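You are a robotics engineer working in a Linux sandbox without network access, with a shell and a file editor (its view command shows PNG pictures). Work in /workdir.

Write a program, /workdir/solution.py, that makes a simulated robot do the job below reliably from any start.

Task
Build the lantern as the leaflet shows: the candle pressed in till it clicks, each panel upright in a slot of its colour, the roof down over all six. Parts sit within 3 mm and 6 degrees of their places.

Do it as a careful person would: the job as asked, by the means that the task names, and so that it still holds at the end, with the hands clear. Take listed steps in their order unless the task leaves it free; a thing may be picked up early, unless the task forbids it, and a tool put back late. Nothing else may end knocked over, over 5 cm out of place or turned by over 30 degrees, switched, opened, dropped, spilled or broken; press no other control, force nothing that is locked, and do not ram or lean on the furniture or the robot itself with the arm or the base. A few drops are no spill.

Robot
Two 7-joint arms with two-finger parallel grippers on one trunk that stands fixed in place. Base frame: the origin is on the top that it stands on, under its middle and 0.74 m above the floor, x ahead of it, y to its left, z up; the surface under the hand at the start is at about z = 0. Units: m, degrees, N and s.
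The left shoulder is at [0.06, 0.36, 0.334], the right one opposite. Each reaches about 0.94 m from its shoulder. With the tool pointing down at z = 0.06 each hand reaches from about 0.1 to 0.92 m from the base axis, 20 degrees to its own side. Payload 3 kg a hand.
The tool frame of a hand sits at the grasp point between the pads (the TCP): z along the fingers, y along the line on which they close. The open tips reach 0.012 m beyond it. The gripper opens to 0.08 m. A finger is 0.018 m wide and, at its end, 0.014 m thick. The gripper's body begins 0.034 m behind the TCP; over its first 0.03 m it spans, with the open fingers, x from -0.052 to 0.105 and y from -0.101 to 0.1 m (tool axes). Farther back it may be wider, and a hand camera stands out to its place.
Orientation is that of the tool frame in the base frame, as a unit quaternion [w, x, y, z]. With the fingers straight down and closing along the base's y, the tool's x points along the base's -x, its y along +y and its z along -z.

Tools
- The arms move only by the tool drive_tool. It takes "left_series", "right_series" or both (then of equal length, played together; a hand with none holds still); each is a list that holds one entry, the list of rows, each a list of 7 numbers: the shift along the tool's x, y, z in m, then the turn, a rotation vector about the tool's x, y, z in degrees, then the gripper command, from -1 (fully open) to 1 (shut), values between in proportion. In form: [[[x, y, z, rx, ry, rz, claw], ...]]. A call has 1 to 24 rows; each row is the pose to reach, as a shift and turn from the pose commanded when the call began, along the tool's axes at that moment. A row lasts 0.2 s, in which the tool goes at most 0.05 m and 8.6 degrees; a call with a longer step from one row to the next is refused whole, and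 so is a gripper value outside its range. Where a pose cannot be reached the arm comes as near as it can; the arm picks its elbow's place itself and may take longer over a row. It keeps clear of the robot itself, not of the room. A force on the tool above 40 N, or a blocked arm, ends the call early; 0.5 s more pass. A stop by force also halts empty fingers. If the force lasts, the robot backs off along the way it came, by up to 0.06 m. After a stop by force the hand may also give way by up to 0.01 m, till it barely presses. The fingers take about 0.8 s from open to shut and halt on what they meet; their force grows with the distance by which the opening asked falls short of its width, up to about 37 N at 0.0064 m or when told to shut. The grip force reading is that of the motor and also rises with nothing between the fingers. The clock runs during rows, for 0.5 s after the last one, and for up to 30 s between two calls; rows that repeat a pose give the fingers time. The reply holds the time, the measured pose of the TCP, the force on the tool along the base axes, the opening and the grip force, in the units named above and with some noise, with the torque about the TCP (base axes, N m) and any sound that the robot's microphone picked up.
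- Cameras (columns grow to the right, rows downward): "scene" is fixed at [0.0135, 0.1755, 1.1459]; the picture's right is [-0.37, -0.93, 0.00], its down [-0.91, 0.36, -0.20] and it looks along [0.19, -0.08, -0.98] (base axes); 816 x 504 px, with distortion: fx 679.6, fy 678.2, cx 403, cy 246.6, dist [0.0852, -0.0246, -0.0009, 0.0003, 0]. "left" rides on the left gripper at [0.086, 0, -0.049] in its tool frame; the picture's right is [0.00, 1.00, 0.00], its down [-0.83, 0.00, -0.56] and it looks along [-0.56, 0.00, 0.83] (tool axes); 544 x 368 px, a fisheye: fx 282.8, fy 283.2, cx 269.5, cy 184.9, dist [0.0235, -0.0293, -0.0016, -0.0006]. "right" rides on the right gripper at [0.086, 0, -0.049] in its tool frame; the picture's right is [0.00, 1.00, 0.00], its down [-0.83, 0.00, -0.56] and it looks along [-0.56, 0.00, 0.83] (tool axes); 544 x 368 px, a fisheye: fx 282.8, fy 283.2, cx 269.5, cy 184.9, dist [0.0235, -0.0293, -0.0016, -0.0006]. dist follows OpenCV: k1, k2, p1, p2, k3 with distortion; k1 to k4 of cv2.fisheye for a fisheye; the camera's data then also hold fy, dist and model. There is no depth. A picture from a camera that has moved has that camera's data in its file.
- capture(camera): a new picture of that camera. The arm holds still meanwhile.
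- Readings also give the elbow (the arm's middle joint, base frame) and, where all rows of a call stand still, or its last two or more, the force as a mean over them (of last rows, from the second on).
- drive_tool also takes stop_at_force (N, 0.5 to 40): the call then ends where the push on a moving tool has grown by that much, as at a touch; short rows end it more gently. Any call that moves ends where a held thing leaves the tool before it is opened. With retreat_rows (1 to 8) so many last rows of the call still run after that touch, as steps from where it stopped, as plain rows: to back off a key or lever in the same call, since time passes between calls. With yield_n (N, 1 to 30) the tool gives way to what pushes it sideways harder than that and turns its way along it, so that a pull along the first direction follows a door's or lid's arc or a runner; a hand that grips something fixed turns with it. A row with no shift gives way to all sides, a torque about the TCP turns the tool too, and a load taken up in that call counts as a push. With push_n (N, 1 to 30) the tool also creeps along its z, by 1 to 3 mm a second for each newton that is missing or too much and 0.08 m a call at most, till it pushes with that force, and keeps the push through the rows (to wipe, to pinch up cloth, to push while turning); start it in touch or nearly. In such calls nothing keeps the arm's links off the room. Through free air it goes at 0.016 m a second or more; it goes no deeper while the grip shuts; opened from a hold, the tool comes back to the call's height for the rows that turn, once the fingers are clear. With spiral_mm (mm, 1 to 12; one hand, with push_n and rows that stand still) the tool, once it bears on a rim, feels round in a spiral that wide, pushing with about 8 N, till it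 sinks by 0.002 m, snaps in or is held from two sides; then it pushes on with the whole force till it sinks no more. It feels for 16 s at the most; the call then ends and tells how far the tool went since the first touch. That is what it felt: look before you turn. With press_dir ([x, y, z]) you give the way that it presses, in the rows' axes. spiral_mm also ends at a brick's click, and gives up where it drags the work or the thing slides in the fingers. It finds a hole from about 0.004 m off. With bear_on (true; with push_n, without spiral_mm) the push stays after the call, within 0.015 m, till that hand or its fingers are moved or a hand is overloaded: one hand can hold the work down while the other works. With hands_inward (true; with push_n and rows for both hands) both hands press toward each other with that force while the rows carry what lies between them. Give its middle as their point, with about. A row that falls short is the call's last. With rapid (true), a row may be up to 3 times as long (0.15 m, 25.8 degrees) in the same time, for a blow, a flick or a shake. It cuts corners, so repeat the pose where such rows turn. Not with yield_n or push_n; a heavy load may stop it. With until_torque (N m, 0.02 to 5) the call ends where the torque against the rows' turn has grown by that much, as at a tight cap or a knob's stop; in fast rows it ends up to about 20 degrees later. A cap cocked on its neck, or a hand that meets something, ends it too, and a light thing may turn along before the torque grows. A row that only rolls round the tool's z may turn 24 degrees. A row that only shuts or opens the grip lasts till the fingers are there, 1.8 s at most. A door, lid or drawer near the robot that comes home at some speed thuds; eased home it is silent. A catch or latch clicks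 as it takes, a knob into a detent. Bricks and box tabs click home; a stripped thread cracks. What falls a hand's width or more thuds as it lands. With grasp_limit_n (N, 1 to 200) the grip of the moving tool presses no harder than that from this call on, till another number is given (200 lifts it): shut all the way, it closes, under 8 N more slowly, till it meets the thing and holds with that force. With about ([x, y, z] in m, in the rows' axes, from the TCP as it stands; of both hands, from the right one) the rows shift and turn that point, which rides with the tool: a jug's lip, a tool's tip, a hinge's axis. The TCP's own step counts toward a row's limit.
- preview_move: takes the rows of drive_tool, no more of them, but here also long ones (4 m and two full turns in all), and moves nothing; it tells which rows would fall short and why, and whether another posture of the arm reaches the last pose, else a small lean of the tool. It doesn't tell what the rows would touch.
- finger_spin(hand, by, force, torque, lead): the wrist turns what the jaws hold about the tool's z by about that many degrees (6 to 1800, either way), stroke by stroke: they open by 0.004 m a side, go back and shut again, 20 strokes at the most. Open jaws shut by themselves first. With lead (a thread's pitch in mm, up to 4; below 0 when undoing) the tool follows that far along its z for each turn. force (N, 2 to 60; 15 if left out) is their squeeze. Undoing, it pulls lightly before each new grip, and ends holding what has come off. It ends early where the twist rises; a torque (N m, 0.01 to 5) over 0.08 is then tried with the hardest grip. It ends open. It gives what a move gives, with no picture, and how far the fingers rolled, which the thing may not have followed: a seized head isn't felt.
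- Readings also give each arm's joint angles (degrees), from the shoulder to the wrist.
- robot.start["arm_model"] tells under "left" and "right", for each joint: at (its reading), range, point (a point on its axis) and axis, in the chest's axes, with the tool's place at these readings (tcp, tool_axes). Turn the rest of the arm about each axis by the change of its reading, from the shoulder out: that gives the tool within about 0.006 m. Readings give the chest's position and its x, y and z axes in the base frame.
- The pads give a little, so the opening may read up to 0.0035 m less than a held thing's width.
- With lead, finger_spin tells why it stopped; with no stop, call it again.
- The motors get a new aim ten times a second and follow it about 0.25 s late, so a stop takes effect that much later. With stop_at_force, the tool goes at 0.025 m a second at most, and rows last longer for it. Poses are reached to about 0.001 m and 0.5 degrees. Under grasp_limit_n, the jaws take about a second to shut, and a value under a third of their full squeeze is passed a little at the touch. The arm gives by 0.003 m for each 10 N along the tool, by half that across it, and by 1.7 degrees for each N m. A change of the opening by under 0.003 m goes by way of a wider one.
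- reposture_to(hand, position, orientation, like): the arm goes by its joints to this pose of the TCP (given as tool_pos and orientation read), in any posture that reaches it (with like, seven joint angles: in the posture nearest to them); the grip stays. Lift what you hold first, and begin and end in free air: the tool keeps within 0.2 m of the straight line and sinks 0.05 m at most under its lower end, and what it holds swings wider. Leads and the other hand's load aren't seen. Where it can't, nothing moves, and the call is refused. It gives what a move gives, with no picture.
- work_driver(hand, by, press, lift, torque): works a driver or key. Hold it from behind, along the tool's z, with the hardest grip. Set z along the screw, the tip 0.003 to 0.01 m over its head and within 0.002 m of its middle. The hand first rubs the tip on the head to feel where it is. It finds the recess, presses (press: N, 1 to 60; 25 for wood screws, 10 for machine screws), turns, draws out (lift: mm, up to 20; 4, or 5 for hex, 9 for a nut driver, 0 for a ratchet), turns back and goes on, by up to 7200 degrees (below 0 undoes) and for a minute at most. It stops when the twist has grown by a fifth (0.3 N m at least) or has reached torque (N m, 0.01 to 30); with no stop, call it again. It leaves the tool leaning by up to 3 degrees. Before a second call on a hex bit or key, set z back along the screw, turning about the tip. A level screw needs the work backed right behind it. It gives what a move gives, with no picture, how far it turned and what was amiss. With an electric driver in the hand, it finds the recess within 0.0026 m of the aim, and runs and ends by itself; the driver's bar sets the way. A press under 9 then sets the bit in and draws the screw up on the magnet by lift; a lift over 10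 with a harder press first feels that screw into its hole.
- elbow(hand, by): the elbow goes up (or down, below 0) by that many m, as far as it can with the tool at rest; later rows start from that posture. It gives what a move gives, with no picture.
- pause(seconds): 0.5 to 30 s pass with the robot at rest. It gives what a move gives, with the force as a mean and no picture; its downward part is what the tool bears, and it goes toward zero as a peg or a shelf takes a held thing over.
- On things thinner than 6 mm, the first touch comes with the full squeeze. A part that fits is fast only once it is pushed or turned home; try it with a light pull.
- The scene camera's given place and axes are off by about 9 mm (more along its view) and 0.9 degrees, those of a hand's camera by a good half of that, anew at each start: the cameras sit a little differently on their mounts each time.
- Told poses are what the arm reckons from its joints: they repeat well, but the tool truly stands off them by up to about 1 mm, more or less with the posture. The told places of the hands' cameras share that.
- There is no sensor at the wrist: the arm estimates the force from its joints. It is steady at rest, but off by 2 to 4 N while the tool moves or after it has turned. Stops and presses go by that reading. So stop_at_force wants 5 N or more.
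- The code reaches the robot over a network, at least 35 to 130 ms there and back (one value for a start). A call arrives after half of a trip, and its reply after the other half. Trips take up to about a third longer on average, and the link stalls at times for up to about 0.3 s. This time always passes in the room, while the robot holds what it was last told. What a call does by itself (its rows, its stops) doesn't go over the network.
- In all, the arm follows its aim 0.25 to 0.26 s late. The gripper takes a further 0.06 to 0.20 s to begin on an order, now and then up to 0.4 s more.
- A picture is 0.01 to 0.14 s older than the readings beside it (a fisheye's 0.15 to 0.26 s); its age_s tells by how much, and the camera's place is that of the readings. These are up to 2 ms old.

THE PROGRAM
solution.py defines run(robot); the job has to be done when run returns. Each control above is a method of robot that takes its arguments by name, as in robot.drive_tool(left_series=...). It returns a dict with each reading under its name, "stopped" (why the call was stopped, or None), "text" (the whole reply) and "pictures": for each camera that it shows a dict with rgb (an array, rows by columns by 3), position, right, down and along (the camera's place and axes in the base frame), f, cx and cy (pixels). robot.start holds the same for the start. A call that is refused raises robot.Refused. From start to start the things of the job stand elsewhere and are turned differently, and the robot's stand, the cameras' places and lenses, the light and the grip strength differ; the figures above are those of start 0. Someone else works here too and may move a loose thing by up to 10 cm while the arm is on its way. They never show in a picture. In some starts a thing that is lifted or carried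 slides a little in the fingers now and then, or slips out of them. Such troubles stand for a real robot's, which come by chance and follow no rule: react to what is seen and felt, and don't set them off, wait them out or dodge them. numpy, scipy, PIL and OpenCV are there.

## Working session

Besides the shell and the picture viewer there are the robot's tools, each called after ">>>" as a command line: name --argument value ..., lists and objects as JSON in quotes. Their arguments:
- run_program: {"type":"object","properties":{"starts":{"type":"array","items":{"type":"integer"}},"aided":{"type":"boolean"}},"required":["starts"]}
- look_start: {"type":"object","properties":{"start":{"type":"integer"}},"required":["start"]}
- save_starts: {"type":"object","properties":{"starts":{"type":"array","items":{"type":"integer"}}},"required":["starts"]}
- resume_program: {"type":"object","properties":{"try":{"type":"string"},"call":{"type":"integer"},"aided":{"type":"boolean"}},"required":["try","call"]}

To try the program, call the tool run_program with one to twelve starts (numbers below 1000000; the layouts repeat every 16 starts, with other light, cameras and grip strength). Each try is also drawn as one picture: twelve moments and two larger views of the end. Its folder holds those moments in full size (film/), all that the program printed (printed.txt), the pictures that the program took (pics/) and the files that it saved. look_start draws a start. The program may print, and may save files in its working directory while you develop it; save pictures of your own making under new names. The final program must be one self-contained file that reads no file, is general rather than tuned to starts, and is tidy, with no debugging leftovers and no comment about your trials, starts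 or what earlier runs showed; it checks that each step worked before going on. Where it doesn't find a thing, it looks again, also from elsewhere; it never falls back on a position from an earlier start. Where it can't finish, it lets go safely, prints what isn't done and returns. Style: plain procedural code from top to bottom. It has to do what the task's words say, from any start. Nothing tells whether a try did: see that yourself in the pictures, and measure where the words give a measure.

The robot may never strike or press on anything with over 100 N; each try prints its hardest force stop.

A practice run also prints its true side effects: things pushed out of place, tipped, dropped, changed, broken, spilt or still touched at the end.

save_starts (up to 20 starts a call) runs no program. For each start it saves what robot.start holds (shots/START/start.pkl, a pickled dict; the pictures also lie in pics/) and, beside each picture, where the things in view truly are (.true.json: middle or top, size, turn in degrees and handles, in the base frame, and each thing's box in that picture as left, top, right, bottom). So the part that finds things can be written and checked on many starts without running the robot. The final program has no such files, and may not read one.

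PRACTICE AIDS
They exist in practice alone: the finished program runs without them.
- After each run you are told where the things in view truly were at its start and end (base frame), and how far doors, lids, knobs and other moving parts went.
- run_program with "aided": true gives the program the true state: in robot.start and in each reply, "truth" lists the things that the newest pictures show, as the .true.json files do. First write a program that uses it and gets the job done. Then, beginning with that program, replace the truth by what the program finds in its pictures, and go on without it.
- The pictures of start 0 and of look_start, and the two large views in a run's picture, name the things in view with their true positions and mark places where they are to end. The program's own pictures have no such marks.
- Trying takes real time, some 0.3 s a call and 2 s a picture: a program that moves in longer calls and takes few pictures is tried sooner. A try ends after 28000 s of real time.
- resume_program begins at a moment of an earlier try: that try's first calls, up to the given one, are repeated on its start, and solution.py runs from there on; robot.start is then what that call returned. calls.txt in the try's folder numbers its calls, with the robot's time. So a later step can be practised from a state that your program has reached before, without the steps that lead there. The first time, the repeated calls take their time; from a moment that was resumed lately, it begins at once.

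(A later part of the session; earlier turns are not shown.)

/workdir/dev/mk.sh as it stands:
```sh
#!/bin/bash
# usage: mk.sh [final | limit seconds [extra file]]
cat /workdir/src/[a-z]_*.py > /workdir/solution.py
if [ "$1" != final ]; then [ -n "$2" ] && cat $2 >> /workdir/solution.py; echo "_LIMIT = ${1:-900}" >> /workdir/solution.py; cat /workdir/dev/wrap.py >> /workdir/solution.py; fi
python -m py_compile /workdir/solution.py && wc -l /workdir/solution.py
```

```bash
cd /workdir/src; cat e_find.py g_rescue.py
```

```text
# ---------------------------------------------------------------- finding the things

CAMERA = shift(0.086, 0, -0.049) @ turn('y', -34.2)
# Where the survey's tool goes, as x, y and tilt for the left hand; the right one mirrors it.
SURVEYS = [[(0.4, 0.44, 36), (0.4, 0.1, 36), (0.25, 0.07, 15)], [(0.36, 0.54, 30), (0.38, 0.22, 36), (0.3, -0.04, 25)]]
# How many there are of each kind, and the least score at which one counts as found.
WANTED = {'leaflet': (1, 0.35), 'base': (1, 0.45), 'roof': (1, 0.55), 'holder': (2, 0.45), 'candle': (1, 0.4),
          **{colour: (2, 0.25) for colour in COLOURS}}
LEANING = np.array([0.01, 0.01, 2e-4, 0.02, 0.005, 0.15])
SLIDING = np.array([0.01, 0.01, 1e-5, 1e-5, 1e-5, 1e-5])
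FREE = np.array([0.01, 0.01, 0.01, 0.1, 0.1, 0.1])
WIDE = (14, 9, 5, 3, 2, 2)
FIRST_OFFSETS = [shift(y=y) @ turn('z', yaw) for y in (0, -0.006, 0.006) for yaw in (0, -5, 5)] + [shift(-0.007), shift(0.007)]


def name_of(kind):
    return 'the %s panel' % kind if kind in COLOURS else 'the ' + kind


def unknown_ground(height):
    """Stands in for what has not been found yet."""
    return add_thing('unknown', np.eye(4), [box((0, -0.7, -1), (0.72, 0.62, height), spacing=9)])


def overview(robot, round_number):
    """Pictures of the table from both hands. A hand with a load goes first and then waits over its own side."""
    views = []
    for hand in sorted(HANDS, key=lambda hand: not ARMS[hand]['load']):
        load, stations = ARMS[hand]['load'], SURVEYS[round_number % len(SURVEYS)]
        if not load:
            set_fingers(robot, hand, 0.08)
        for x, y, tilt in stations[::-1] if load else stations:
            turns = [0, 25, -25, 50, -50, 90, -90]
            chains = [[shift(x, SIDE[hand] * y, 0.41 if load else 0.36) @ downward(yaw, tilt)] for yaw in turns]
            reach(robot, hand, chains, all_but(load), np.abs(turns) / 15)
            views.append(look(robot, hand))
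            views[-1]['fingers'] += [(load['shape'], load['pose'])] if load else []
    return views


def is_held(thing):
    return any(arm['load'] is thing for arm in ARMS.values())


def freedom_of(kind):
    return LEANING if kind in COLOURS else SLIDING if kind == 'candle' else ON_TABLE


def move_thing(thing, pose):
    """Notes a thing's new pose. What is built into the base goes with it."""
    thing['pose'] = pose
    if thing['kind'] == 'base':
        for part in THINGS:
            if part['seat'] is not None:
                part['pose'] = pose @ part['seat']


def find_cartons(views):
    """Notes whatever large brown things stand about, as blocks to keep clear of."""
    brown = (from_above(views, 'wood', 0.008, TABLE) > 0.5).astype(np.uint8)
    brown[:, brown.mean(0) > 0.45] = 0  # what is brown from front to back is the next table
    brown = cv2.morphologyEx(cv2.morphologyEx(brown, cv2.MORPH_CLOSE, np.ones((9, 9))), cv2.MORPH_OPEN, np.ones((36, 36)))
    for contour in cv2.findContours(brown, cv2.RETR_EXTERNAL, cv2.CHAIN_APPROX_SIMPLE)[0]:
        corners = cv2.boxPoints(cv2.minAreaRect(contour))[:, ::-1] * CELL + TABLE[::2]
        block = add_thing('carton', np.eye(4), [solid([[x, y, z] for x, y in corners for z in (0, 0.16)], spacing=9)])
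        if any(gap_to(block, thing['pose'][:3, 3] + [0, 0, 0.05]) < 0.01 for thing in things('base', 'roof', 'holder', *COLOURS)):
            THINGS.pop()


def missing_kinds():
    return [kind for kind, (count, _) in WANTED.items() for _ in range(count - len(things(kind)))]


def in_groove(pose):
    """The pose of a panel that stands in a holder's groove at about this place, or None if there is no holder."""
    for holder in things('holder'):
        x, y, z = apply(inverse(holder['pose']), pose[:3, 3])
        if abs(x) < 0.125 and abs(y) < 0.025 and z < 0.015:
            return holder['pose'] @ shift(x, 0, FLOOR)


def find_things(views):
    """Finds everything anew that stands upright and is not built in yet."""
    former = things('base')
    THINGS[:] = [thing for thing in THINGS if thing['seat'] is not None or is_held(thing)]
    for kind, (count, least) in WANTED.items():
        for pose, score in search(views, kind):
            in_the_way = things('leaflet', kind) if kind in COLOURS + ('candle',) else things('leaflet', 'base', kind)
            clear = all(gap_to(thing, apply(pose, grid((-0.01, 0.01), [0], [0.012]))) > 0.015 for thing in in_the_way)
            if kind in COLOURS:
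                pose = in_groove(pose)
            elif kind == 'base' and former and angle(pose, former[0]['pose']) > 90:
                pose = pose @ turn('z', 180)
            if pose is not None and score > least and clear and len(things(kind)) < count:
                move_thing(add_thing(kind, pose), pose)
        if kind == 'base' and not things('base'):
            THINGS.extend(former)  # the roof hides it from above
    find_cartons(views)


def occluders(*left_out):
    return all_but(*left_out, *things('carton'))


def refine(views):
    """Fits the loose things to the pictures. A part that does not fit as if it stood upright is struck out."""
    for thing in things('base', 'roof', 'candle', 'holder', *COLOURS):
        if thing['seat'] is None and not is_held(thing):
            if thing['kind'] in COLOURS and in_groove(thing['pose']) is not None:
                thing['pose'] = in_groove(thing['pose'])
            pose, shares = fit(views, thing['shape'], thing['pose'], occluders(thing), freedom_of(thing['kind']))
            move_thing(thing, pose)
            if np.sort(shares)[-2] < {'base': 0, 'holder': 0.2, 'roof': 0.8, 'candle': 0.45}.get(thing['kind'], 0.35):
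                THINGS[:] = all_but(thing)


def aimed_at(point, span, yaw, tilt):
    """The tool pose at which the camera looks at a point from that far off."""
    return frame(point) @ downward(yaw, tilt) @ turn('y', -34.2) @ shift(z=-span) @ inverse(CAMERA)


def look_around(robot, hand, point, stations):
    """Pictures of a point from different sides, one for each station: a distance and the tilts to choose from."""
    views, used = [], []
    for span, tilts in stations:
        options = [(yaw, tilt) for yaw in range(0, 360, 30) for tilt in tilts]
        nearness = [sum(6 * max(0, 1 - angle(turn('z', yaw), turn('z', other)) / 110) for other in used) for yaw, _ in options]
        used.append(options[reach(robot, hand, [[aimed_at(point, span, *option)] for option in options], THINGS, np.array(nearness))][0])
        views.append(look(robot, hand))
    return views


def calibrate(robot, hand, far_views):
    """Measures how a hand's camera sits on its mount, from pictures of the base."""
    base = things('base')[0]
    views = look_around(robot, hand, apply(base['pose'], [0, 0, 0.02]), [(0.24, (15, 30)), (0.17, (0, 15, -15)), (0.2, (0, 15, 30, -15))])
    views += [view for view in far_views if view['hand'] == hand]
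    pose, shares = fit(views, base['shape'], base['pose'], all_but(base), reaches=(20, 14, 10, 7, 5, 3, 2, 2), calibrate=hand)
    if shares[:3].min() < 0.4:
        MOUNT[hand] = np.zeros(6)
        raise Trouble('the base did not look as expected')
    move_thing(base, pose)


def examine(robot, thing):
    """Measures a fallen part's pose, in pictures from three sides. It is struck out if they do not show it."""
    kind, middle = thing['kind'], apply(thing['pose'], middle_of(thing['kind']))
    hand = min(HANDS, key=lambda hand: bool(ARMS[hand]['load']) - SIDE[hand] * middle[1])
    views = look_around(robot, hand, middle, [(0.24, (0, 15, 30, -15))] * 3)
    THINGS[:] = all_but(thing)
    pose, score = search_fallen(views, kind)
    thing['pose'], shares = fit(views, thing['shape'], pose, occluders(), FREE, reaches=(6, 4, 3, 2, 2))
    print('PLAN examine', kind, apply(thing['pose'], middle_of(kind)).round(3), thing['pose'][2, :3].round(2), round(score, 2), shares.round(2))
    if score > 0.4 and shares.max() > 0.5:
        THINGS.append(thing)
        if kind in COLOURS and thing['pose'][2, 2] > 0.99 and in_groove(thing['pose']) is not None:
            thing.update(pose=in_groove(thing['pose']), fallen=False)


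def survey(robot, first_round):
    """Looks over the table, and again from elsewhere if a part is missing. What does not stand upright is then looked at closely."""
    views = []
    for round_number in (first_round, first_round + 1):
        ground = unknown_ground(0.27)
        try:
            views += overview(robot, round_number)
        finally:
            THINGS[:] = all_but(ground)
        find_things(views)
        if not missing_kinds():
            break
    if not (things('base') and things('leaflet')):
        raise Trouble('the base or the leaflet is not to be seen')
    for hand in HANDS[::-1]:
        if not MOUNT[hand].any():
            calibrate(robot, hand, views)
            find_things(views)
    refine(views)
    HOMES[:] = HOMES or [holder['pose'] for holder in things('holder')]
    for kind in missing_kinds():
        if kind != 'holder':
            pose, score = search_fallen(views, kind)
            print('PLAN fallen', kind, apply(pose, middle_of(kind)).round(3), round(score, 2))
            if score > 0.1:
                add_thing(kind, pose)['fallen'] = True
                examine(robot, THINGS[-1])


def best_fit(view, shape, guesses, others, freedom, pivot):
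    """The best of the fits to one picture that start from the guesses, and its share. The first guess is favoured."""
    fits = [fit([view], shape, guess, others, freedom, pivot, WIDE) for guess in guesses]
    pose, (share,) = max(fits, key=lambda result: result[1][0] + 0.04 * (result is fits[0]))
    return pose, share


def locate(view, thing, with_panels=False):
    """Measures a thing's pose from close by, if need be helped by the panels that stand in it. It must be about where it was last seen."""
    panels = [panel for panel in things(*COLOURS) if with_panels and panel['seat'] is not None]
    shape = thing['shape'] + [solid(apply(panel['seat'], panel['shape'][0]['corners']), panel['kind']) for panel in panels]
    upright = frame(thing['pose'][:3, 3]) @ turn('z', yaw_of(thing['pose']))
    freedom, pivot = (SLIDING, upright) if thing['fallen'] else (freedom_of(thing['kind']), None)
    guesses = [upright @ offset @ inverse(upright) @ thing['pose'] for offset in FIRST_OFFSETS]
    pose, share = best_fit(view, shape, guesses, occluders(thing, *panels), freedom, pivot)
    if share < 0.35:
        raise Trouble('%s is not where it was' % name_of(thing['kind']))
    move_thing(thing, pose)

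# ---------------------------------------------------------------- picking up what has fallen

def sideways_grips(side, out):
    """Grips on a panel's lower half from two opposite sides, with the camera towards its foot. They leave its top edge to the other hand."""
    return [turn('z', side + back) @ shift(out, 0, z) @ turn('y', 90) @ downward(180) for back in (0, 180) for z in (0.045, 0.03, 0.015)]


def rescue_way(tool):
    return [shift(z=CARRY_HEIGHT) @ tool, shift(z=0.015) @ tool @ shift(z=-0.035), tool @ shift(z=-0.02), tool]


def rescue_options(thing, pose, placing):
    """How a hand can take a part that lies at this pose, the easiest way first: the strain, the hand, the grip, the width and the opening."""
    kind, options = thing['kind'], []
    for hand in HANDS:
        families = [(grips_for(kind)[0], HANDLING[kind]['width'], HANDLING[kind]['opening'], placing[hand])]
        if kind in COLOURS:
            later = np.full(6, placing[OTHER[hand]].min() + 3)
            families += [(sideways_grips(0, 0.013), 0.0035, 0.024, later), (sideways_grips(90, 0.0105), 0.054, 0.064, later)]
        for grips, width, opening, later in families:
            tips = grid((-0.01, 0.01), (-opening / 2 - 0.014, opening / 2 + 0.014), [0.012])
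            usable = [k for k, grip in enumerate(grips) if (pose @ grip)[2, 2] < -0.5 and apply(pose @ grip, tips)[:, 2].min() > -0.0025]
            if usable:
                strain = postures(hand, [rescue_way(pose @ grips[k]) for k in usable], in_the_way_of(thing), opening)[0] + later[usable]
                options += [(cost, hand, grips[k], width, opening) for cost, k in zip(strain, usable) if np.isfinite(cost)]
    return sorted(options, key=lambda option: option[0])


def feel_down(robot, hand, goal):
    """Moves a hand slowly towards a goal till it touches something."""
    for _ in range(2):
        if distance(ARMS[hand]['pose'], goal) > 0.003:
            drive(robot, hand, goal, 0.004, stop_at_force=6)


def pick_up(robot, thing, hand, grip, width, opening):
    way = lambda: rescue_way(thing['pose'] @ grip)
    set_fingers(robot, hand, opening)
    reach(robot, hand, [way()], in_the_way_of(thing))
    glide(robot, hand, way()[1], stop_at_force=15)
    locate(look(robot, hand), thing)
    high, beside, near, at = way()
    glide(robot, hand, near, stop_at_force=10)
    feel_down(robot, hand, at @ shift(z=0.002))
    close_on(robot, hand, thing, grip @ shift(z=(inverse(at) @ ARMS[hand]['pose'])[2, 3]), width)
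    glide(robot, hand, beside, 0.008, rest=0)
    glide(robot, hand, high, 0.02)


def hand_over(robot, giver):
    """Passes a panel that is held sideways to the other hand, which takes it by its top edge."""
    taker, thing = OTHER[giver], ARMS[giver]['load']
    handling, (grips, awkwardness) = HANDLING[thing['kind']], grips_for(thing['kind'])
    later = np.minimum(best_placing(taker, thing), 25 + awkwardness)
    ways = lambda tool: [[tool @ thing['in_hand'] @ grip @ shift(z=-back) for back in (0.07, 0.02, 0)] for grip in grips]
    set_fingers(robot, taker, handling['opening'])
    tools = [shift(0.36, 0.04 * SIDE[giver], 0.34) @ downward(-SIDE[giver] * yaw, -tilt) for yaw in range(30, 151, 30) for tilt in (20, 40, 60)]
    giving, joints = postures(giver, [[tool] for tool in tools], all_but(thing), ARMS[giver]['opening'], thing)
    taking = [(postures(taker, ways(tool), all_but(thing), handling['opening'], other_joints=posture)[0] + later).min()
              for tool, posture in zip(tools, joints)]
    reach(robot, giver, [[tool] for tool in tools], all_but(thing), np.minimum(taking, 100))
    measure_load(look(robot, giver), giver)
    chosen = reach(robot, taker, ways(ARMS[giver]['pose']), all_but(thing), later)
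    glide(robot, taker, ways(ARMS[giver]['pose'])[chosen][-1], 0.005, stop_at_force=8)
    close_on(robot, taker, thing, grips[chosen], handling['width'])
    let_go(robot, giver)
    glide(robot, giver, ARMS[giver]['pose'] @ shift(z=-0.06), 0.015)


def laid_flat(pose):
    """The pose that a panel takes when it sinks flat on the table."""
    x, y, _ = apply(pose, [0, 0, 0.0575])
    return shift(x, y, 0.00175) @ turn('ZYZ', (np.degrees(np.arctan2(pose[1, 2], pose[0, 2])), 90, 90)) @ shift(z=-0.0575)


def slides_freely(thing, offset):
    """Whether a lying panel can be drawn that far without running into anything, and then lies clear."""
    room = lambda pose: np.array([gap_between(dict(thing, pose=pose), other) for other in all_but(thing)])
    flat = laid_flat(thing['pose'])
    return (room(frame(offset) @ flat) > 0.004).all() and all(
        (room(frame(step) @ pose) > np.minimum(room(pose), 0.004) - 0.003).all()
        for pose in (thing['pose'], flat) for step in np.linspace(0, offset, 7)[1:])


def draw_clear(robot, thing, placing):
    """Presses on a lying panel's middle and draws it to a place where it can be taken. Returns whether there was a way."""
    flat, middle, options = laid_flat(thing['pose']), apply(thing['pose'], middle_of(thing['kind'])), []
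    tools = [frame(middle) @ downward(yaw, tilt) @ shift(z=-0.022) for tilt in (0, 20, -20) for yaw in range(0, 360, 30)]
    ways = lambda offset: [[shift(z=0.14) @ tool, tool, frame(offset / 2) @ tool, frame(offset) @ tool] for tool in tools]
    leaning = np.repeat([0, 2, 2], 12)
    for radius in (0.025, 0.05, 0.08, 0.11, 0.14, 0.18, 0.22):
        for offset in np.array(ring(radius, 0, 24)):
            if slides_freely(thing, offset):
                options += [(option[0] + 60 * radius, offset) for option in rescue_options(thing, frame(offset) @ flat, placing)[:1]]
        if len(options) > 6:
            break
    for _, offset in sorted(options, key=lambda option: option[0]):
        strains = {hand: (postures(hand, ways(offset), all_but(thing), 0)[0] + leaning).min() for hand in HANDS}
        hand = min(HANDS, key=strains.get)
        print('PLAN draw', thing['kind'], offset.round(3), hand, round(strains[hand], 1))
        if np.isfinite(strains[hand]):
            set_fingers(robot, hand, 0)
            tool = tools[reach(robot, hand, ways(offset), all_but(thing), leaning)]
            glide(robot, hand, tool, stop_at_force=10)
            feel_down(robot, hand, shift(z=-0.02) @ tool)
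            start = ARMS[hand]['pose']
            drive(robot, hand, frame(offset) @ start, 0.005, push_n=7, press_dir=(-start[2, :3]).tolist())
            drive(robot, hand, shift(z=0.15) @ ARMS[hand]['pose'], 0.03)
            thing['pose'] = frame(offset) @ flat
            return True
    return False


def best_placing(hand, thing):
    """Per grip, the least strain with which a hand brings a part to one of its open places."""
    return np.min([placing_strain(hand, kind, things('base')[0], seat, thing) for kind, seat in open_steps() if kind == thing['kind']], 0)


def rescue(robot, thing):
    """Picks up a fallen part. A panel that no hand can take where it lies is drawn clear first. Returns whether the part is held."""
    placing = {hand: best_placing(hand, thing) for hand in HANDS}
    if thing['kind'] in COLOURS:
        placing = {hand: np.minimum(placing[hand], placing[OTHER[hand]].min() + 25) for hand in HANDS}
    for draws_left in (2, 1, 0):
        for option in rescue_options(thing, thing['pose'], placing)[:1]:
            print('PLAN pick', thing['kind'], round(option[0], 1), option[1], option[2][:3, 3].round(3), option[3])
            pick_up(robot, thing, *option[1:])
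            return True
        if not (draws_left and thing['kind'] in COLOURS and abs(thing['pose'][2, 1]) > 0.6 and draw_clear(robot, thing, placing)):
            return False
        examine(robot, thing)
        if missing_kinds().count(thing['kind']):
            raise Trouble('%s is lost from sight' % name_of(thing['kind']))
```

```bash
cd /workdir/src; cat f_job.py
```

```text
# ---------------------------------------------------------------- choosing grips

# Per part: its width in the fingers, their opening, the height and tilts of the grip, the step between the grip's turns, the turn after
# which the part looks the same, how far to the side the hand looks from when taking and when placing it, and how deep its seat is.
HANDLING = {
    'candle': dict(width=0.038, opening=0.053, height=0.021, tilts=(0, 15, -15, 28, -28), step=20, symmetry=20, aside=(0, 0), depth=0.008),
    'roof': dict(width=0.022, opening=0.046, height=0.054, tilts=(0, 15, -15, 28, -28, 40), step=20, symmetry=60, aside=(0, 0.19), depth=0.008),
    'holder': dict(width=0.0244, opening=0.045, height=0.023, tilts=(0, 15, -15, 28, -28), step=180, aside=(0, 0)),
    **{colour: dict(width=0.0035, opening=0.024, height=0.101, tilts=(0, 10, -10), step=180, symmetry=180, aside=(0.028, 0.028), depth=0.017)
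       for colour in COLOURS}}
# The leaflet's steps: the candle, three panels side by side, the other three, the roof.
STEPS = [('candle', shift(z=FLOOR))] + [(COLOURS[k % 3], SLOTS[k]) for k in (5, 4, 3, 2, 1, 0)] + [('roof', shift(z=0.113))]
CARRY_HEIGHT = 0.145


def open_steps():
    return [(kind, seat) for kind, seat in STEPS
            if not any(thing['seat'] is not None and distance(thing['seat'], seat) < 0.01 for thing in things(kind))]


def loose(*kinds):
    return [thing for thing in things(*kinds) if thing['seat'] is None]


def riders(host):
    """The parts that stand in the base or in a holder."""
    return [thing for thing in things('candle', *COLOURS) if not thing['fallen'] and gap_to(host, thing['pose'][:3, 3]) < 0]


def level(thing):
    """A thing's pose without its lean, and at the same place where it is gripped."""
    height = HANDLING[thing['kind']]['height']
    return frame(apply(thing['pose'], [0, 0, height])) @ turn('z', yaw_of(thing['pose'])) @ shift(z=-height)


def way_to(pose, grip, aside):
    """The tool's way to a part at this pose: high up and to the side, lower down to look, right over it, at it."""
    tool = pose @ grip
    x, y = aside * tool[:2, 1]
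    return [shift(x, y, max(0.045, CARRY_HEIGHT - pose[2, 3])) @ tool, shift(x, y, 0.045) @ tool, shift(z=0.03) @ tool, tool]


def outward(host, seat, grip):
    """The sides along the grip's y from which a seat can be approached."""
    across = (seat @ grip)[:2, 1] @ seat[:2, 3]
    return (np.sign(across),) * 2 if host['kind'] == 'base' and abs(across) > 0.02 else (1, -1)


def grips_for(kind):
    """The tool poses, in a part's frame, at which it can be held, and how awkward each is."""
    handling = HANDLING[kind]
    options = [(yaw, tilt) for tilt in handling['tilts'] for yaw in range(0, 360, handling['step'])]
    return [shift(z=handling['height'] + abs(tilt) / 20000) @ downward(yaw, tilt) for yaw, tilt in options], np.abs(options)[:, 1] / 25


def taking_ways(thing, onward=()):
    """Every way to a standing part, two for each grip, each going on through the given shifts."""
    aside = HANDLING[thing['kind']]['aside'][0]
    ways = [way_to(level(thing), grip, side * aside) for grip in grips_for(thing['kind'])[0] for side in (1, -1)]
    return [way + [step @ way[-1] for step in onward] for way in ways]


def in_the_way_of(thing):
    return all_but(thing, *[base for base in things('base') if thing['kind'] == 'candle' and distance(base['pose'], thing['pose']) < 0.035])


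def taking_strain(hand, thing, onward=()):
    """Per grip, the least strain with which a hand takes a standing part."""
    return postures(hand, taking_ways(thing, onward), in_the_way_of(thing), HANDLING[thing['kind']]['opening'])[0].reshape(-1, 2).min(1)


def placing_strain(hand, kind, host, seat, thing=None):
    """Per grip, the least strain with which a part that is held so goes into a seat, turned whichever way fits."""
    handling, (grips, awkwardness) = HANDLING[kind], grips_for(kind)
    ways = [way_to(host['pose'] @ seat, grip, side * handling['aside'][1]) for grip in grips for side in outward(host, seat, grip)]
    strain = postures(hand, ways, all_but(thing, host), handling['width'] + 0.01)[0]
    strain = strain.reshape(len(handling['tilts']), 360 // handling['symmetry'], -1, 2)
    return np.broadcast_to(strain.min((1, 3))[:, None], strain.shape[:3]).ravel() + awkwardness


def plan(thing, seat):
    """The least strain with which a standing part gets to its seat, the hand that takes it, and the strain each grip brings later on.

    A panel may pass from one hand to the other by way of a holder."""
    taking = {hand: taking_strain(hand, thing) for hand in HANDS}
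    placing = {hand: placing_strain(hand, thing['kind'], things('base')[0], seat, thing) for hand in HANDS}
    options = [(hand, placing[hand]) for hand in HANDS]
    if thing['kind'] in COLOURS:
        options += [(hand, grips_for(thing['kind'])[1] + placing[OTHER[hand]].min() + 25) for hand in HANDS]
    return min([((taking[hand] + later).min(), hand, later) for hand, later in options], key=lambda option: option[0])


# ---------------------------------------------------------------- taking and placing

# How far off the measured seat a part is set at each try: x, y and turn.
TRIES = [(0, 0, 0), (0, 0, 0), (0, 0, 1), (0, 0, -1), (0.001, 0, 0), (-0.001, 0, 0), (0, 0.001, 0), (0, -0.001, 0)]
IN_HAND = np.array([0.004, 0.001, 0.002, 0.01, 0.04, 0.01])
IN_SLOT = np.array([0.003, 1e-4, 0.005, 0.02, 0.03, 0.005])
ACROSS_PADS = np.array([1e-5, 0.001, 1e-5, 0.004, 1e-5, 1e-5])


def close_on(robot, hand, thing, grip, width):
    """Shuts the fingers and checks that they hold something of that width."""
    arm = ARMS[hand]
    before = arm['opening']
    set_fingers(robot, hand, 0)
    if abs(arm['opening'] - width + 0.001) > 0.003 or arm['opening'] < 0.0015:
        set_fingers(robot, hand, before)
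        raise Trouble('the fingers missed %s' % name_of(thing['kind']))
    arm['load'] = thing
    thing.update(grip=grip, in_hand=inverse(grip), width=width)


def let_go(robot, hand):
    ARMS[hand]['load'] = None
    set_fingers(robot, hand, ARMS[hand]['opening'] + 0.0125)


def grip_from_above(robot, hand, thing, grip):
    _, _, over, at = way_to(level(thing), grip, 0)
    glide(robot, hand, over, stop_at_force=10)
    glide(robot, hand, at, 0.005, stop_at_force=8)
    close_on(robot, hand, thing, grip, HANDLING[thing['kind']]['width'])


def seize(robot, hand, thing, later_strain, onward=()):
    """Grips a standing part. Returns the way that the hand came by."""
    set_fingers(robot, hand, HANDLING[thing['kind']]['opening'])
    chosen = reach(robot, hand, taking_ways(thing, onward), in_the_way_of(thing), np.repeat(later_strain, 2))
    glide(robot, hand, taking_ways(thing)[chosen][1], stop_at_force=15)
    locate(look(robot, hand), thing if thing['seat'] is None else things('base')[0])
    grip_from_above(robot, hand, thing, grips_for(thing['kind'])[0][chosen // 2])
    return taking_ways(thing)[chosen]


def take(robot, hand, thing, later_strain):
    high, _, over, _ = seize(robot, hand, thing, later_strain)
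    glide(robot, hand, over, 0.01, rest=0)
    glide(robot, hand, high)


def edge_ends(view, pixels, colour, foot, top):
    """The rows at which a panel's edge begins and ends along a line of pixels, given where they are expected, and how well it shows.

    The edge has an even colour, so the first change of shade after its foot is the top corner."""
    rows = np.arange(pixels[0, 1], pixels[-1, 1], 0.25)
    strip = sample(view['image'], np.stack([np.interp(rows, pixels[:, 1], pixels[:, 0]), rows], 1)[:, None] + np.outer(range(-4, 5), [1, 0]))
    thirds = strip.reshape(-1, 3, 3, 3).mean(2)
    like = likeness(thirds, colour)
    covered = sliding_window_view(like, 120, axis=0).mean(2)
    begins = (np.linalg.norm(thirds[8:-119] - thirds[:-127], axis=2) * covered[8:] ** 2 * (1.1 - like[:-127])).max(1)
    first = (begins / (1 + ((rows[4:-123] - foot) / 40) ** 2) * (rows[4:-123] < top - 60)).argmax() + 4
    before, _, after = np.split(sliding_window_view(strip[:, 2:7].mean(1), 212, axis=0), [200, 204], axis=2)
    change = np.linalg.norm(after - before[..., -24:].mean(2, keepdims=True), axis=1).mean(1)
    ends = change / (15 + change) / (2.4 + np.linalg.norm(np.ptp(before, axis=2), axis=1)) * covered[80:-12, 1] ** 2
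    last = (ends / (1 + ((rows[204:-7] - top) / 80) ** 2) * (rows[204:-7] > rows[first] + 80)).argmax() + 204
    return rows[[first, last]], like[first:last, 1].mean()


def measure_panel(view, tool, thing):
    """A held panel's pose. The pads fix its plane; the two ends of the edge that faces the camera show how it has slid and swung."""
    pose = tool @ inverse(thing['grip'])
    near = 0.027 * np.sign(apply(inverse(pose), eye(view)[:3, 3])[0])
    ends = lambda pose: project(view, apply(pose, [[near, 0, 0], [near, 0, 0.115]]))[:, 1]
    moved = lambda slip: tool @ nudge([0, 0, slip[0], 0, slip[1], 0]) @ inverse(tool) @ pose
    for reaches in (WIDE, (4, 3, 2)):
        pose, _ = fit([view], thing['shape'], pose, freedom=ACROSS_PADS, pivot=tool, reaches=reaches)
        pixels = project(view, apply(pose, grid([near], [0], np.arange(-0.25, 0.14, 0.0005))))
        seen, share = edge_ends(view, pixels[in_picture(view, pixels)], thing['kind'], *ends(pose))
        pose = moved(least_squares(lambda slip: ends(moved(slip)) - seen, [0, 0], x_scale=[0.001, 0.01]).x)
    return pose, share


def held_sideways(thing):
    return abs(thing['in_hand'][2, 2]) < 0.5


def measure_load(view, hand):
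    arm = ARMS[hand]
    thing = arm['load']
    if thing['kind'] in COLOURS and not held_sideways(thing):
        pose, share = measure_panel(view, arm['pose'], thing)
    else:
        guesses = [shift(z=-slid) @ arm['pose'] @ inverse(thing['grip']) for slid in (0, 0.004, 0.008, 0.012, 0.016)]
        pose, share = best_fit(view, thing['shape'], guesses, all_but(thing), IN_HAND, arm['pose'])
    print('.held', thing['kind'], (inverse(thing['in_hand']) @ inverse(arm['pose']) @ pose)[:3, 3].round(4), angle(arm['pose'] @ thing['in_hand'], pose), share)
    if share < 0.3:
        raise Trouble('%s is not to be made out in the fingers' % name_of(thing['kind']))
    thing['pose'], thing['in_hand'] = pose, inverse(arm['pose']) @ pose


def clicked(reply):
    return 'snap' in reply['text'] or 'click' in reply['text']


def press_home(robot, hand, tool):
    """Lowers the load till it bears on something. Returns whether that was its seat. The candle feels its way in if need be, and must click."""
    arm = ARMS[hand]
    kind = arm['load']['kind']
    depth = HANDLING[kind]['depth']
    press = lambda force: drive(robot, hand, shift(z=-0.012) @ tool, 0.003, stop_at_force=force)
    feel = lambda: drive(robot, hand, arm['pose'], 1, push_n=20, spiral_mm=5, press_dir=(-tool[2, :3]).tolist())
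    approach = drive(robot, hand, shift(z=depth + 0.004) @ tool, 0.035, rest=2, stop_at_force=10)
    if kind == 'candle':
        return clicked(approach) or clicked(press(15)) or clicked(feel())
    slack = depth / 2 if kind in COLOURS else 0.003
    return any(press(8)['stopped'] and abs(arm['pose'][2, 3] - tool[2, 3]) < slack for _ in range(2))


def stands_right(view, thing, host):
    """Whether a panel that has just been let go of stands upright and all the way down. If not, its pose is noted."""
    seat = inverse(host['pose']) @ thing['pose']
    locate(view, host)
    seated = host['pose'] @ seat
    pose, share = best_fit(view, thing['shape'], [seated @ shift(z=z) for z in (0, 0.006, 0.012)], all_but(thing), IN_SLOT, None)
    print('PLACED', thing['kind'], ((inverse(seated) @ pose)[:3, 3] * 1e3).round(1), round(angle(pose, seated), 1), round(share, 2))
    if share < 0.3:
        raise Trouble('%s did not stay in its place' % name_of(thing['kind']))
    right = pose[2, 3] - seated[2, 3] < 0.007 and angle(pose, seated) < 4
    thing['pose'] = seated if right else pose
    return right


def leave(robot, hand, host, seat, aside=0.0):
    """Lets go of a part in its seat and backs away. A panel that has jammed aslant is gripped again and pressed straight."""
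    arm, thing = ARMS[hand], ARMS[hand]['load']
    _, beside, over, _ = way_to(host['pose'] @ seat, thing['grip'], aside)
    for tries_left in (2, 1, 0):
        let_go(robot, hand)
        thing.update(pose=host['pose'] @ seat, fallen=False)
        glide(robot, hand, over, 0.015, rest=0)
        if thing['kind'] not in COLOURS:
            break
        glide(robot, hand, beside)
        if stands_right(look(robot, hand), thing, host):
            break
        if not tries_left:
            raise Trouble('%s has jammed' % name_of(thing['kind']))
        set_fingers(robot, hand, HANDLING[thing['kind']]['opening'])
        grip_from_above(robot, hand, thing, thing['grip'])
        drive(robot, hand, shift(z=-0.002) @ host['pose'] @ seat @ inverse(thing['pose']) @ arm['pose'], 0.002, stop_at_force=20)
    thing['seat'] = seat if host['kind'] == 'base' else None
    drive(robot, hand, shift(z=max(0.02, 0.17 - arm['pose'][2, 3])) @ arm['pose'], 0.035, rest=0)


def place(robot, hand, host, seats):
    """Sets a hand's load into the base or a holder, at whichever of the seats suits best. Returns whether it went in."""
    arm = ARMS[hand]
    thing, handling = arm['load'], HANDLING[arm['load']['kind']]
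    seats = [seat @ turn('z', yaw) for seat in seats for yaw in range(0, 360, handling['symmetry'])]
    options = [(seat, side * handling['aside'][1]) for seat in seats for side in outward(host, seat, inverse(thing['in_hand']))]
    way = lambda seat, aside: way_to(host['pose'] @ seat, inverse(thing['in_hand']), aside)
    ways = [way(*option) for option in options]
    if not ways or np.isinf(postures(hand, ways, all_but(thing, host), arm['opening'], thing)[0]).all():
        return False
    seat, aside = options[reach(robot, hand, ways, all_but(thing, host))]
    for x, y, yaw in TRIES:
        glide(robot, hand, way(seat, aside)[1], stop_at_force=15)
        view = look(robot, hand)
        measure_load(view, hand)
        locate(view, host, with_panels=thing['kind'] == 'roof')
        _, _, over, at = way(seat @ shift(x, y) @ turn('z', yaw), aside)
        glide(robot, hand, over, 0.02, rest=0, stop_at_force=15)
        if press_home(robot, hand, at):
            leave(robot, hand, host, seat, aside)
            return True
        drive(robot, hand, shift(z=over[2, 3] - arm['pose'][2, 3]) @ arm['pose'], 0.015, rest=0)
    glide(robot, hand, way(seat, aside)[0])
    return False


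def stand_in_holder(robot, hand, slots):
    """Stands a held panel in a holder, where the hand that best reaches one of the slots can take it anew. Returns whether it could."""
    thing = ARMS[hand]['load']
    taker = min(HANDS, key=lambda taker: min(placing_strain(taker, thing['kind'], things('base')[0], slot, thing).min() for slot in slots))
    for holder in things('holder'):
        others = [(inverse(holder['pose']) @ panel['pose'])[0, 3] for panel in riders(holder) if panel is not thing]
        seats = [shift(x, 0, FLOOR) for x in np.linspace(-0.09, 0.09, 9) if all(abs(x - other) > 0.065 for other in others)]
        if place(robot, hand, holder, [seat for seat in seats if placing_strain(taker, thing['kind'], holder, seat, thing).min() < 6]):
            return True
    return False


# ---------------------------------------------------------------- making room

def slide(group, offset):
    for thing in group:
        thing['pose'] = offset @ thing['pose']


def hardships(host):
    """How hard it is for the better hand to get at each open slot of the base, or at each panel in a holder."""
    if host['kind'] == 'base':
        strains = [[placing_strain(hand, kind, host, seat).min() for hand in HANDS] for kind, seat in open_steps() if kind in COLOURS]
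    else:
        strains = [[taking_strain(hand, panel).min() for hand in HANDS] for panel in riders(host)]
    return np.array([min(*pair, 20) for pair in strains])


def drag(robot, host, offset):
    """Slides the base or a holder over the table by a part that stands in it, a holder also by its ridge. Returns whether it could."""
    onward, group = [offset, shift(z=0.045) @ offset], [host] + riders(host)
    options = [(taking_strain(hand, part, onward).min() + 40 * distance(part['pose'], host['pose']) + 5 * (part is host), hand, part)
               for part in group if part['kind'] in HANDLING for hand in HANDS]
    strain, hand, part = min(options, key=lambda option: option[0], default=(np.inf, None, None))
    if np.isinf(strain):
        return False
    tool = seize(robot, hand, part, grips_for(part['kind'])[1], onward)[-1]
    drive(robot, hand, offset @ tool, 0.005, stop_at_force=12)
    slide([thing for thing in group if thing is not part], offset)
    let_go(robot, hand)
    glide(robot, hand, shift(z=0.045) @ ARMS[hand]['pose'], 0.015)
    locate(look(robot, hand), host)
    glide(robot, hand, shift(z=max(0, 0.17 - ARMS[hand]['pose'][2, 3])) @ ARMS[hand]['pose'], rest=0)
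    return True


def make_room(robot, host):
    """Where the base or a holder stands too near the robot for the hands to get at it, slides it a little way off."""
    now, pose = hardships(host), host['pose']
    if not (now > 6).any():
        return
    if host['kind'] == 'base':
        offsets = [frame(point) for radius in (0.025, 0.046, 0.07) for point in ring(radius, 0, 12) if point[0] > -0.001]
    else:
        offsets = [pose @ shift(y=y) @ turn('z', yaw) @ inverse(pose) for y in (-0.03, -0.015, 0, 0.015, 0.03) for yaw in (0, -12, 12)]
        offsets = [offset for offset in offsets if any(distance(offset @ pose, home) < 0.035 and abs((offset @ pose)[:, 0] @ home[:, 1]) < 0.25
                                                       for home in HOMES)]
    group, options = [host] + riders(host), []
    for offset in offsets:
        slide(group, offset)
        if all(gap_between(host, other) > 0.01 for other in all_but(*group)):
            options.append((hardships(host).sum() + 1800 * distance(host['pose'], pose) ** 2 + angle(host['pose'], pose) / 8, offset))
        slide(group, inverse(offset))
    for hardship, offset in sorted(options, key=lambda option: option[0])[:3]:
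        if hardship < now.sum() - 2:
            print('PLAN drag', host['kind'], now.round(1), ((offset @ pose)[:2, 3] - pose[:2, 3]).round(3), round(yaw_of(offset)), round(hardship, 1))
            if drag(robot, host, offset):
                return
```

```bash
cd /workdir/src; cat h_run.py; cat ../dev/wrap.py; cat ../dev/an.py; cat ../dev/mockall.sh
```

```text
# ---------------------------------------------------------------- the job

def fetch(robot, kind, seat):
    """Takes the part for a step: of two panels the one that leaves the easier work for the opposite slot. Returns whether it could."""
    parts = [part for part in loose(kind) if not part['fallen']]
    plans = [plan(part, seat) for part in parts]
    later = [plan(part, turn('z', 180) @ seat)[0] for part in parts[::-1]] if len(parts) == 2 else [0]
    for now, _, part in sorted(zip(plans, later, parts), key=lambda option: min(option[0][0], 200) + min(option[1], 100)):
        print('PLAN', kind, part['pose'][:2, 3].round(3), now[1], round(now[0], 1))
        if np.isfinite(now[0]):
            take(robot, now[1], part, now[2])
            return True
    return False


def holding():
    return [hand for hand in HANDS if ARMS[hand]['load']]


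def deliver(robot, seat=None):
    """Builds in the part that is held, at the given seat or any open one. A panel that needs another grip is stood in a holder."""
    if held_sideways(ARMS[holding()[0]]['load']):
        hand_over(robot, holding()[0])
    hand = holding()[0]
    kind = ARMS[hand]['load']['kind']
    seats = [seat] if seat is not None else [seat for step, seat in open_steps() if step == kind]
    if not (place(robot, hand, things('base')[0], seats) or kind in COLOURS and stand_in_holder(robot, hand, seats)):
        raise Trouble('the %s hand cannot bring %s to its place' % (hand, name_of(kind)))


def do_one(robot, steps):
    """Does one of the steps, that of a fallen part first."""
    for part in loose(*[kind for kind, _ in steps]):
        if part['fallen'] and rescue(robot, part):
            return deliver(robot)
    for kind, seat in steps:
        if fetch(robot, kind, seat):
            return deliver(robot, seat)
    raise Trouble('neither hand can get %s' % name_of(steps[0][0]))


def build(robot):
    """Does the leaflet's steps that are still open. A panel that cannot be had yet waits for the others."""
    if holding():
        deliver(robot)
    if open_steps()[:1] and open_steps()[0][0] == 'candle':
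        do_one(robot, open_steps()[:1])
    for host in things('base', 'holder'):
        if not any(panel['fallen'] and gap_between(panel, host) < 0.005 for panel in things(*COLOURS)):
            make_room(robot, host)
    for _ in range(2 * len(STEPS)):
        if open_steps():
            do_one(robot, [(kind, seat) for kind, seat in open_steps() if kind in COLOURS] or open_steps())


def reseat(robot, roof, pose):
    """Lifts the roof a little from the pose that it has on the lantern, and sets it down where it belongs."""
    base, seat = things('base')[0], roof['seat']
    correction = inverse(level(dict(roof, pose=pose))) @ roof['pose']
    roof.update(pose=pose, seat=None)
    awkwardness = grips_for('roof')[1]
    hand = min(HANDS, key=lambda hand: (taking_strain(hand, roof) + awkwardness).min())
    tool = seize(robot, hand, roof, awkwardness)[-1]
    goal = level(roof) @ correction @ roof['grip']
    glide(robot, hand, shift(z=0.012) @ tool, 0.004)
    if not press_home(robot, hand, goal):
        raise Trouble('the roof does not go down')
    leave(robot, hand, base, seat)


def inspect(robot):
    """Looks at the finished lantern from two sides and checks that the roof is down, straight and in the middle."""
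    base, roof = things('base')[0], things('roof')[0]
    for limit in (0.002, 0.002, 0.0025):
        hand = min(HANDS, key=lambda hand: distance(ARMS[hand]['pose'], base['pose']))
        views = look_around(robot, hand, apply(base['pose'], [0, 0, 0.08]), [(0.27, (-15, 0))] * 2)
        move_thing(base, fit(views, base['shape'], base['pose'], occluders(base))[0])
        pose, shares = fit(views, roof['shape'], roof['pose'], occluders(roof), FREE)
        x, y, z = pose[:3, 3] - roof['pose'][:3, 3]
        print('PLACED roof', np.round([x, y, z], 4), round(angle(pose, roof['pose']), 1), shares.round(2))
        if shares.max() < 0.4:
            roof['seat'] = None
            break
        if np.hypot(x, y) < limit and abs(z) < 0.003 and angle(pose, roof['pose']) < 3.5:
            return
        reseat(robot, roof, pose)
    raise Trouble('the roof does not sit right')


def put_down(robot, hand):
    """Lets go of a part that cannot be built in: into a holder if it is a panel, else low over a free spot of the table."""
    arm, thing = ARMS[hand], ARMS[hand]['load']
    try:
        if thing['kind'] in COLOURS and not held_sideways(thing) and stand_in_holder(robot, hand, SLOTS):
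            return
        low = -apply(downward(0) @ thing['in_hand'], corners_of(thing['shape']))[:, 2].min()
        spots = [spot for spot in grid(np.arange(0.15, 0.45, 0.05), np.arange(-0.5, 0.5, 0.05), [0.01])
                 if all(gap_to(other, spot) > 0.09 for other in all_but(thing))]
        if spots:
            reach(robot, hand, [[shift(x, y, low + z) @ downward(0) for z in (CARRY_HEIGHT, 0.02)] for x, y, _ in spots], all_but(thing))
    except Trouble as trouble:
        print(trouble)
    if arm['load']:
        feel_down(robot, hand, shift(z=-apply(thing['pose'], corners_of(thing['shape']))[:, 2].min()) @ arm['pose'])
        let_go(robot, hand)


def rise(robot):
    for hand, arm in ARMS.items():
        if arm['pose'][2, 3] < 0.25:
            drive(robot, hand, shift(z=0.3 - arm['pose'][2, 3]) @ arm['pose'], 0.04)


def work(robot):
    """Builds and checks the lantern. After any trouble it looks the table over again and goes on. Returns whether all is done."""
    for attempt in range(8):
        try:
            rise(robot)
            survey(robot, attempt)
            build(robot)
            if not open_steps():
                inspect(robot)
                return True
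        except Trouble as trouble:
            print(trouble)
    return False


def run(robot):
    THINGS.clear()
    HOMES.clear()
    for hand in HANDS:
        ARMS[hand] = dict(model=load_model(hand, robot.start), claw=-1.0, load=None, shunned=[])
        MOUNT[hand] = np.zeros(6)
    take_readings(robot.start)
    done = work(robot)
    try:
        for hand in holding():
            rise(robot)
            put_down(robot, hand)
        rise(robot)
    except Trouble as trouble:
        print(trouble)
    if not done:
        print('Not done: %s.' % (', '.join(name_of(kind) for kind, _ in open_steps()) or 'the check that the roof sits right'))


# ======== development wrapper: logging and a wall-clock guard
import time as _time, pickle as _pickle
_LOG = []
_T0 = [0, 0]
class _Spy:
    def __init__(self, robot):
        self._r = robot; self.start = robot.start; self.Refused = robot.Refused
    def __getattr__(self, name):
        f = getattr(self._r, name)
        def call(**k):
            if _time.time() - _T0[0] > _LIMIT or _T0[1] > 900:
                raise SystemExit('guard')
            _T0[1] += 1
            try:
                r = f(**k)
            except self._r.Refused as e:
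                _LOG.append(dict(n=_T0[1], name=name, args=k, refused=str(e))); _T0[1] -= 0
                raise
            odd = [l for l in r['text'].split('\n') if not l.startswith(('left_', 'right_', 'chest', 'clock', 'left joints allow', 'right joints allow', 'taken'))]
            e = dict(n=_T0[1], name=name, args=k, reply={a: b for a, b in r.items() if a != 'pictures'}, odd=odd, wall=_time.time() - _T0[0])
            if name == 'capture':
                e.update(arms={h: dict(a, load=a['load'] and dict(kind=a['load']['kind'], in_hand=a['load']['in_hand'], grip=a['load']['grip'], width=a['load']['width'])) for h, a in ARMS.items()},
                         mount=dict(MOUNT), things=[dict(kind=t['kind'], pose=t['pose'], seat=t['seat'], fallen=t['fallen'], corners=t['hull']['corners']) for t in THINGS],
                         jpg=cv2.imencode('.png', r['pictures'][k['camera']]['rgb'])[1], pic={a: b for a, b in r['pictures'][k['camera']].items() if a != 'rgb'})
            _LOG.append(e)
            return r
        return call
_fit = fit
_QUIET = [False]
_best_fit = best_fit
def best_fit(view, shape, guesses, *a):
    start = len(_LOG)
    out = _best_fit(view, shape, guesses, *a)
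    fits = _LOG[start:]
    _LOG[start:] = [dict(fits[0], pose=out[0], shares=np.array([out[1]]), first=out[0] is fits[0]['pose'])]
    return out
def fit(views, shape, pose, *a, **k):
    out = _fit(views, shape, pose, *a, **k)
    _LOG.append(dict(n=_T0[1], name='fit', kind=[n for n, s in SHAPES.items() if s[0] is shape[0]], before=pose, pose=out[0], shares=out[1], held=len(a) > 2))
    return out
_print = print
def print(*a):
    _LOG.append(dict(n=_T0[1], name='print', text=' '.join(map(str, a))))
    if not str(a[0]).startswith(('PLA', '.')): _print('[%d]' % _T0[1], str(' '.join(map(str, a)))[:200])
_run = run
def run(robot):
    _T0[:] = _time.time(), 0; _LOG.clear()
    try:
        _run(_Spy(robot))
    except SystemExit:
        _print('GUARD')
    finally:
        _pickle.dump(dict(log=_LOG, start={a: b for a, b in robot.start.items() if a != 'pictures'}), open('log.pkl', 'wb'))
        _print('calls', _T0[1], 'wall %.0f' % (_time.time() - _T0[0]), 'began', _time.strftime('%H:%M:%S', _time.gmtime(_T0[0])), 'built', sum(t['seat'] is not None for t in THINGS))
# anomalies in runs: python an.py glob
from lg import *
from scipy.spatial.transform import Rotation as R
for d in sorted(glob.glob(f'/workdir/runs/{sys.argv[1]}*/log.pkl')):
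    r=d.split('/')[-2]; L=load(r); out=[]; held=[]
    for e in L:
        if e['name']=='fit' and len(e['shares'])==1 and e['kind']:
            dd=np.linalg.inv(e['before'])@e['pose']; mid=np.array([0,0,.1 if e['kind'][0] in('pink','green','orange') else 0,1]); m=((dd@mid)-mid)[:3]*1e3
            if np.linalg.norm(m)>4.5 or e['shares'][0]<0.42: out.append(f"{e['n']}:{e['kind'][0]} {m[:2].round(0)} {e['shares'][0]:.2f}")
        if e['name']=='print':
            t=e['text']
            if t.startswith('.held'): held.append(t.split()[1][0]); 
            elif t.startswith('PLAN') and t.split()[1] in('candle','roof','pink','green','orange'): held.append(' ')
            elif not t.startswith('PLACED'): out.append(f"{e['n']}>>{t[:70]}")
    print(r,''.join(held)); print('    ',' | '.join(out))
export OMP_NUM_THREADS=1; cd /workdir/dev; (python mock.py 0 1 2 3 4 5 6 7 > /tmp/m1.txt 2>&1 &  python mock.py 8 9 10 11 12 13 14 15 > /tmp/m2.txt 2>&1; wait); cat /tmp/m1.txt /tmp/m2.txt | cut -c1-500
```

```bash
cd /workdir/dev; rm -rf ../old/src_f; cp -r ../src ../old/src_f; ./mk.sh 3000
```

```text
1624 /workdir/solution.py
```

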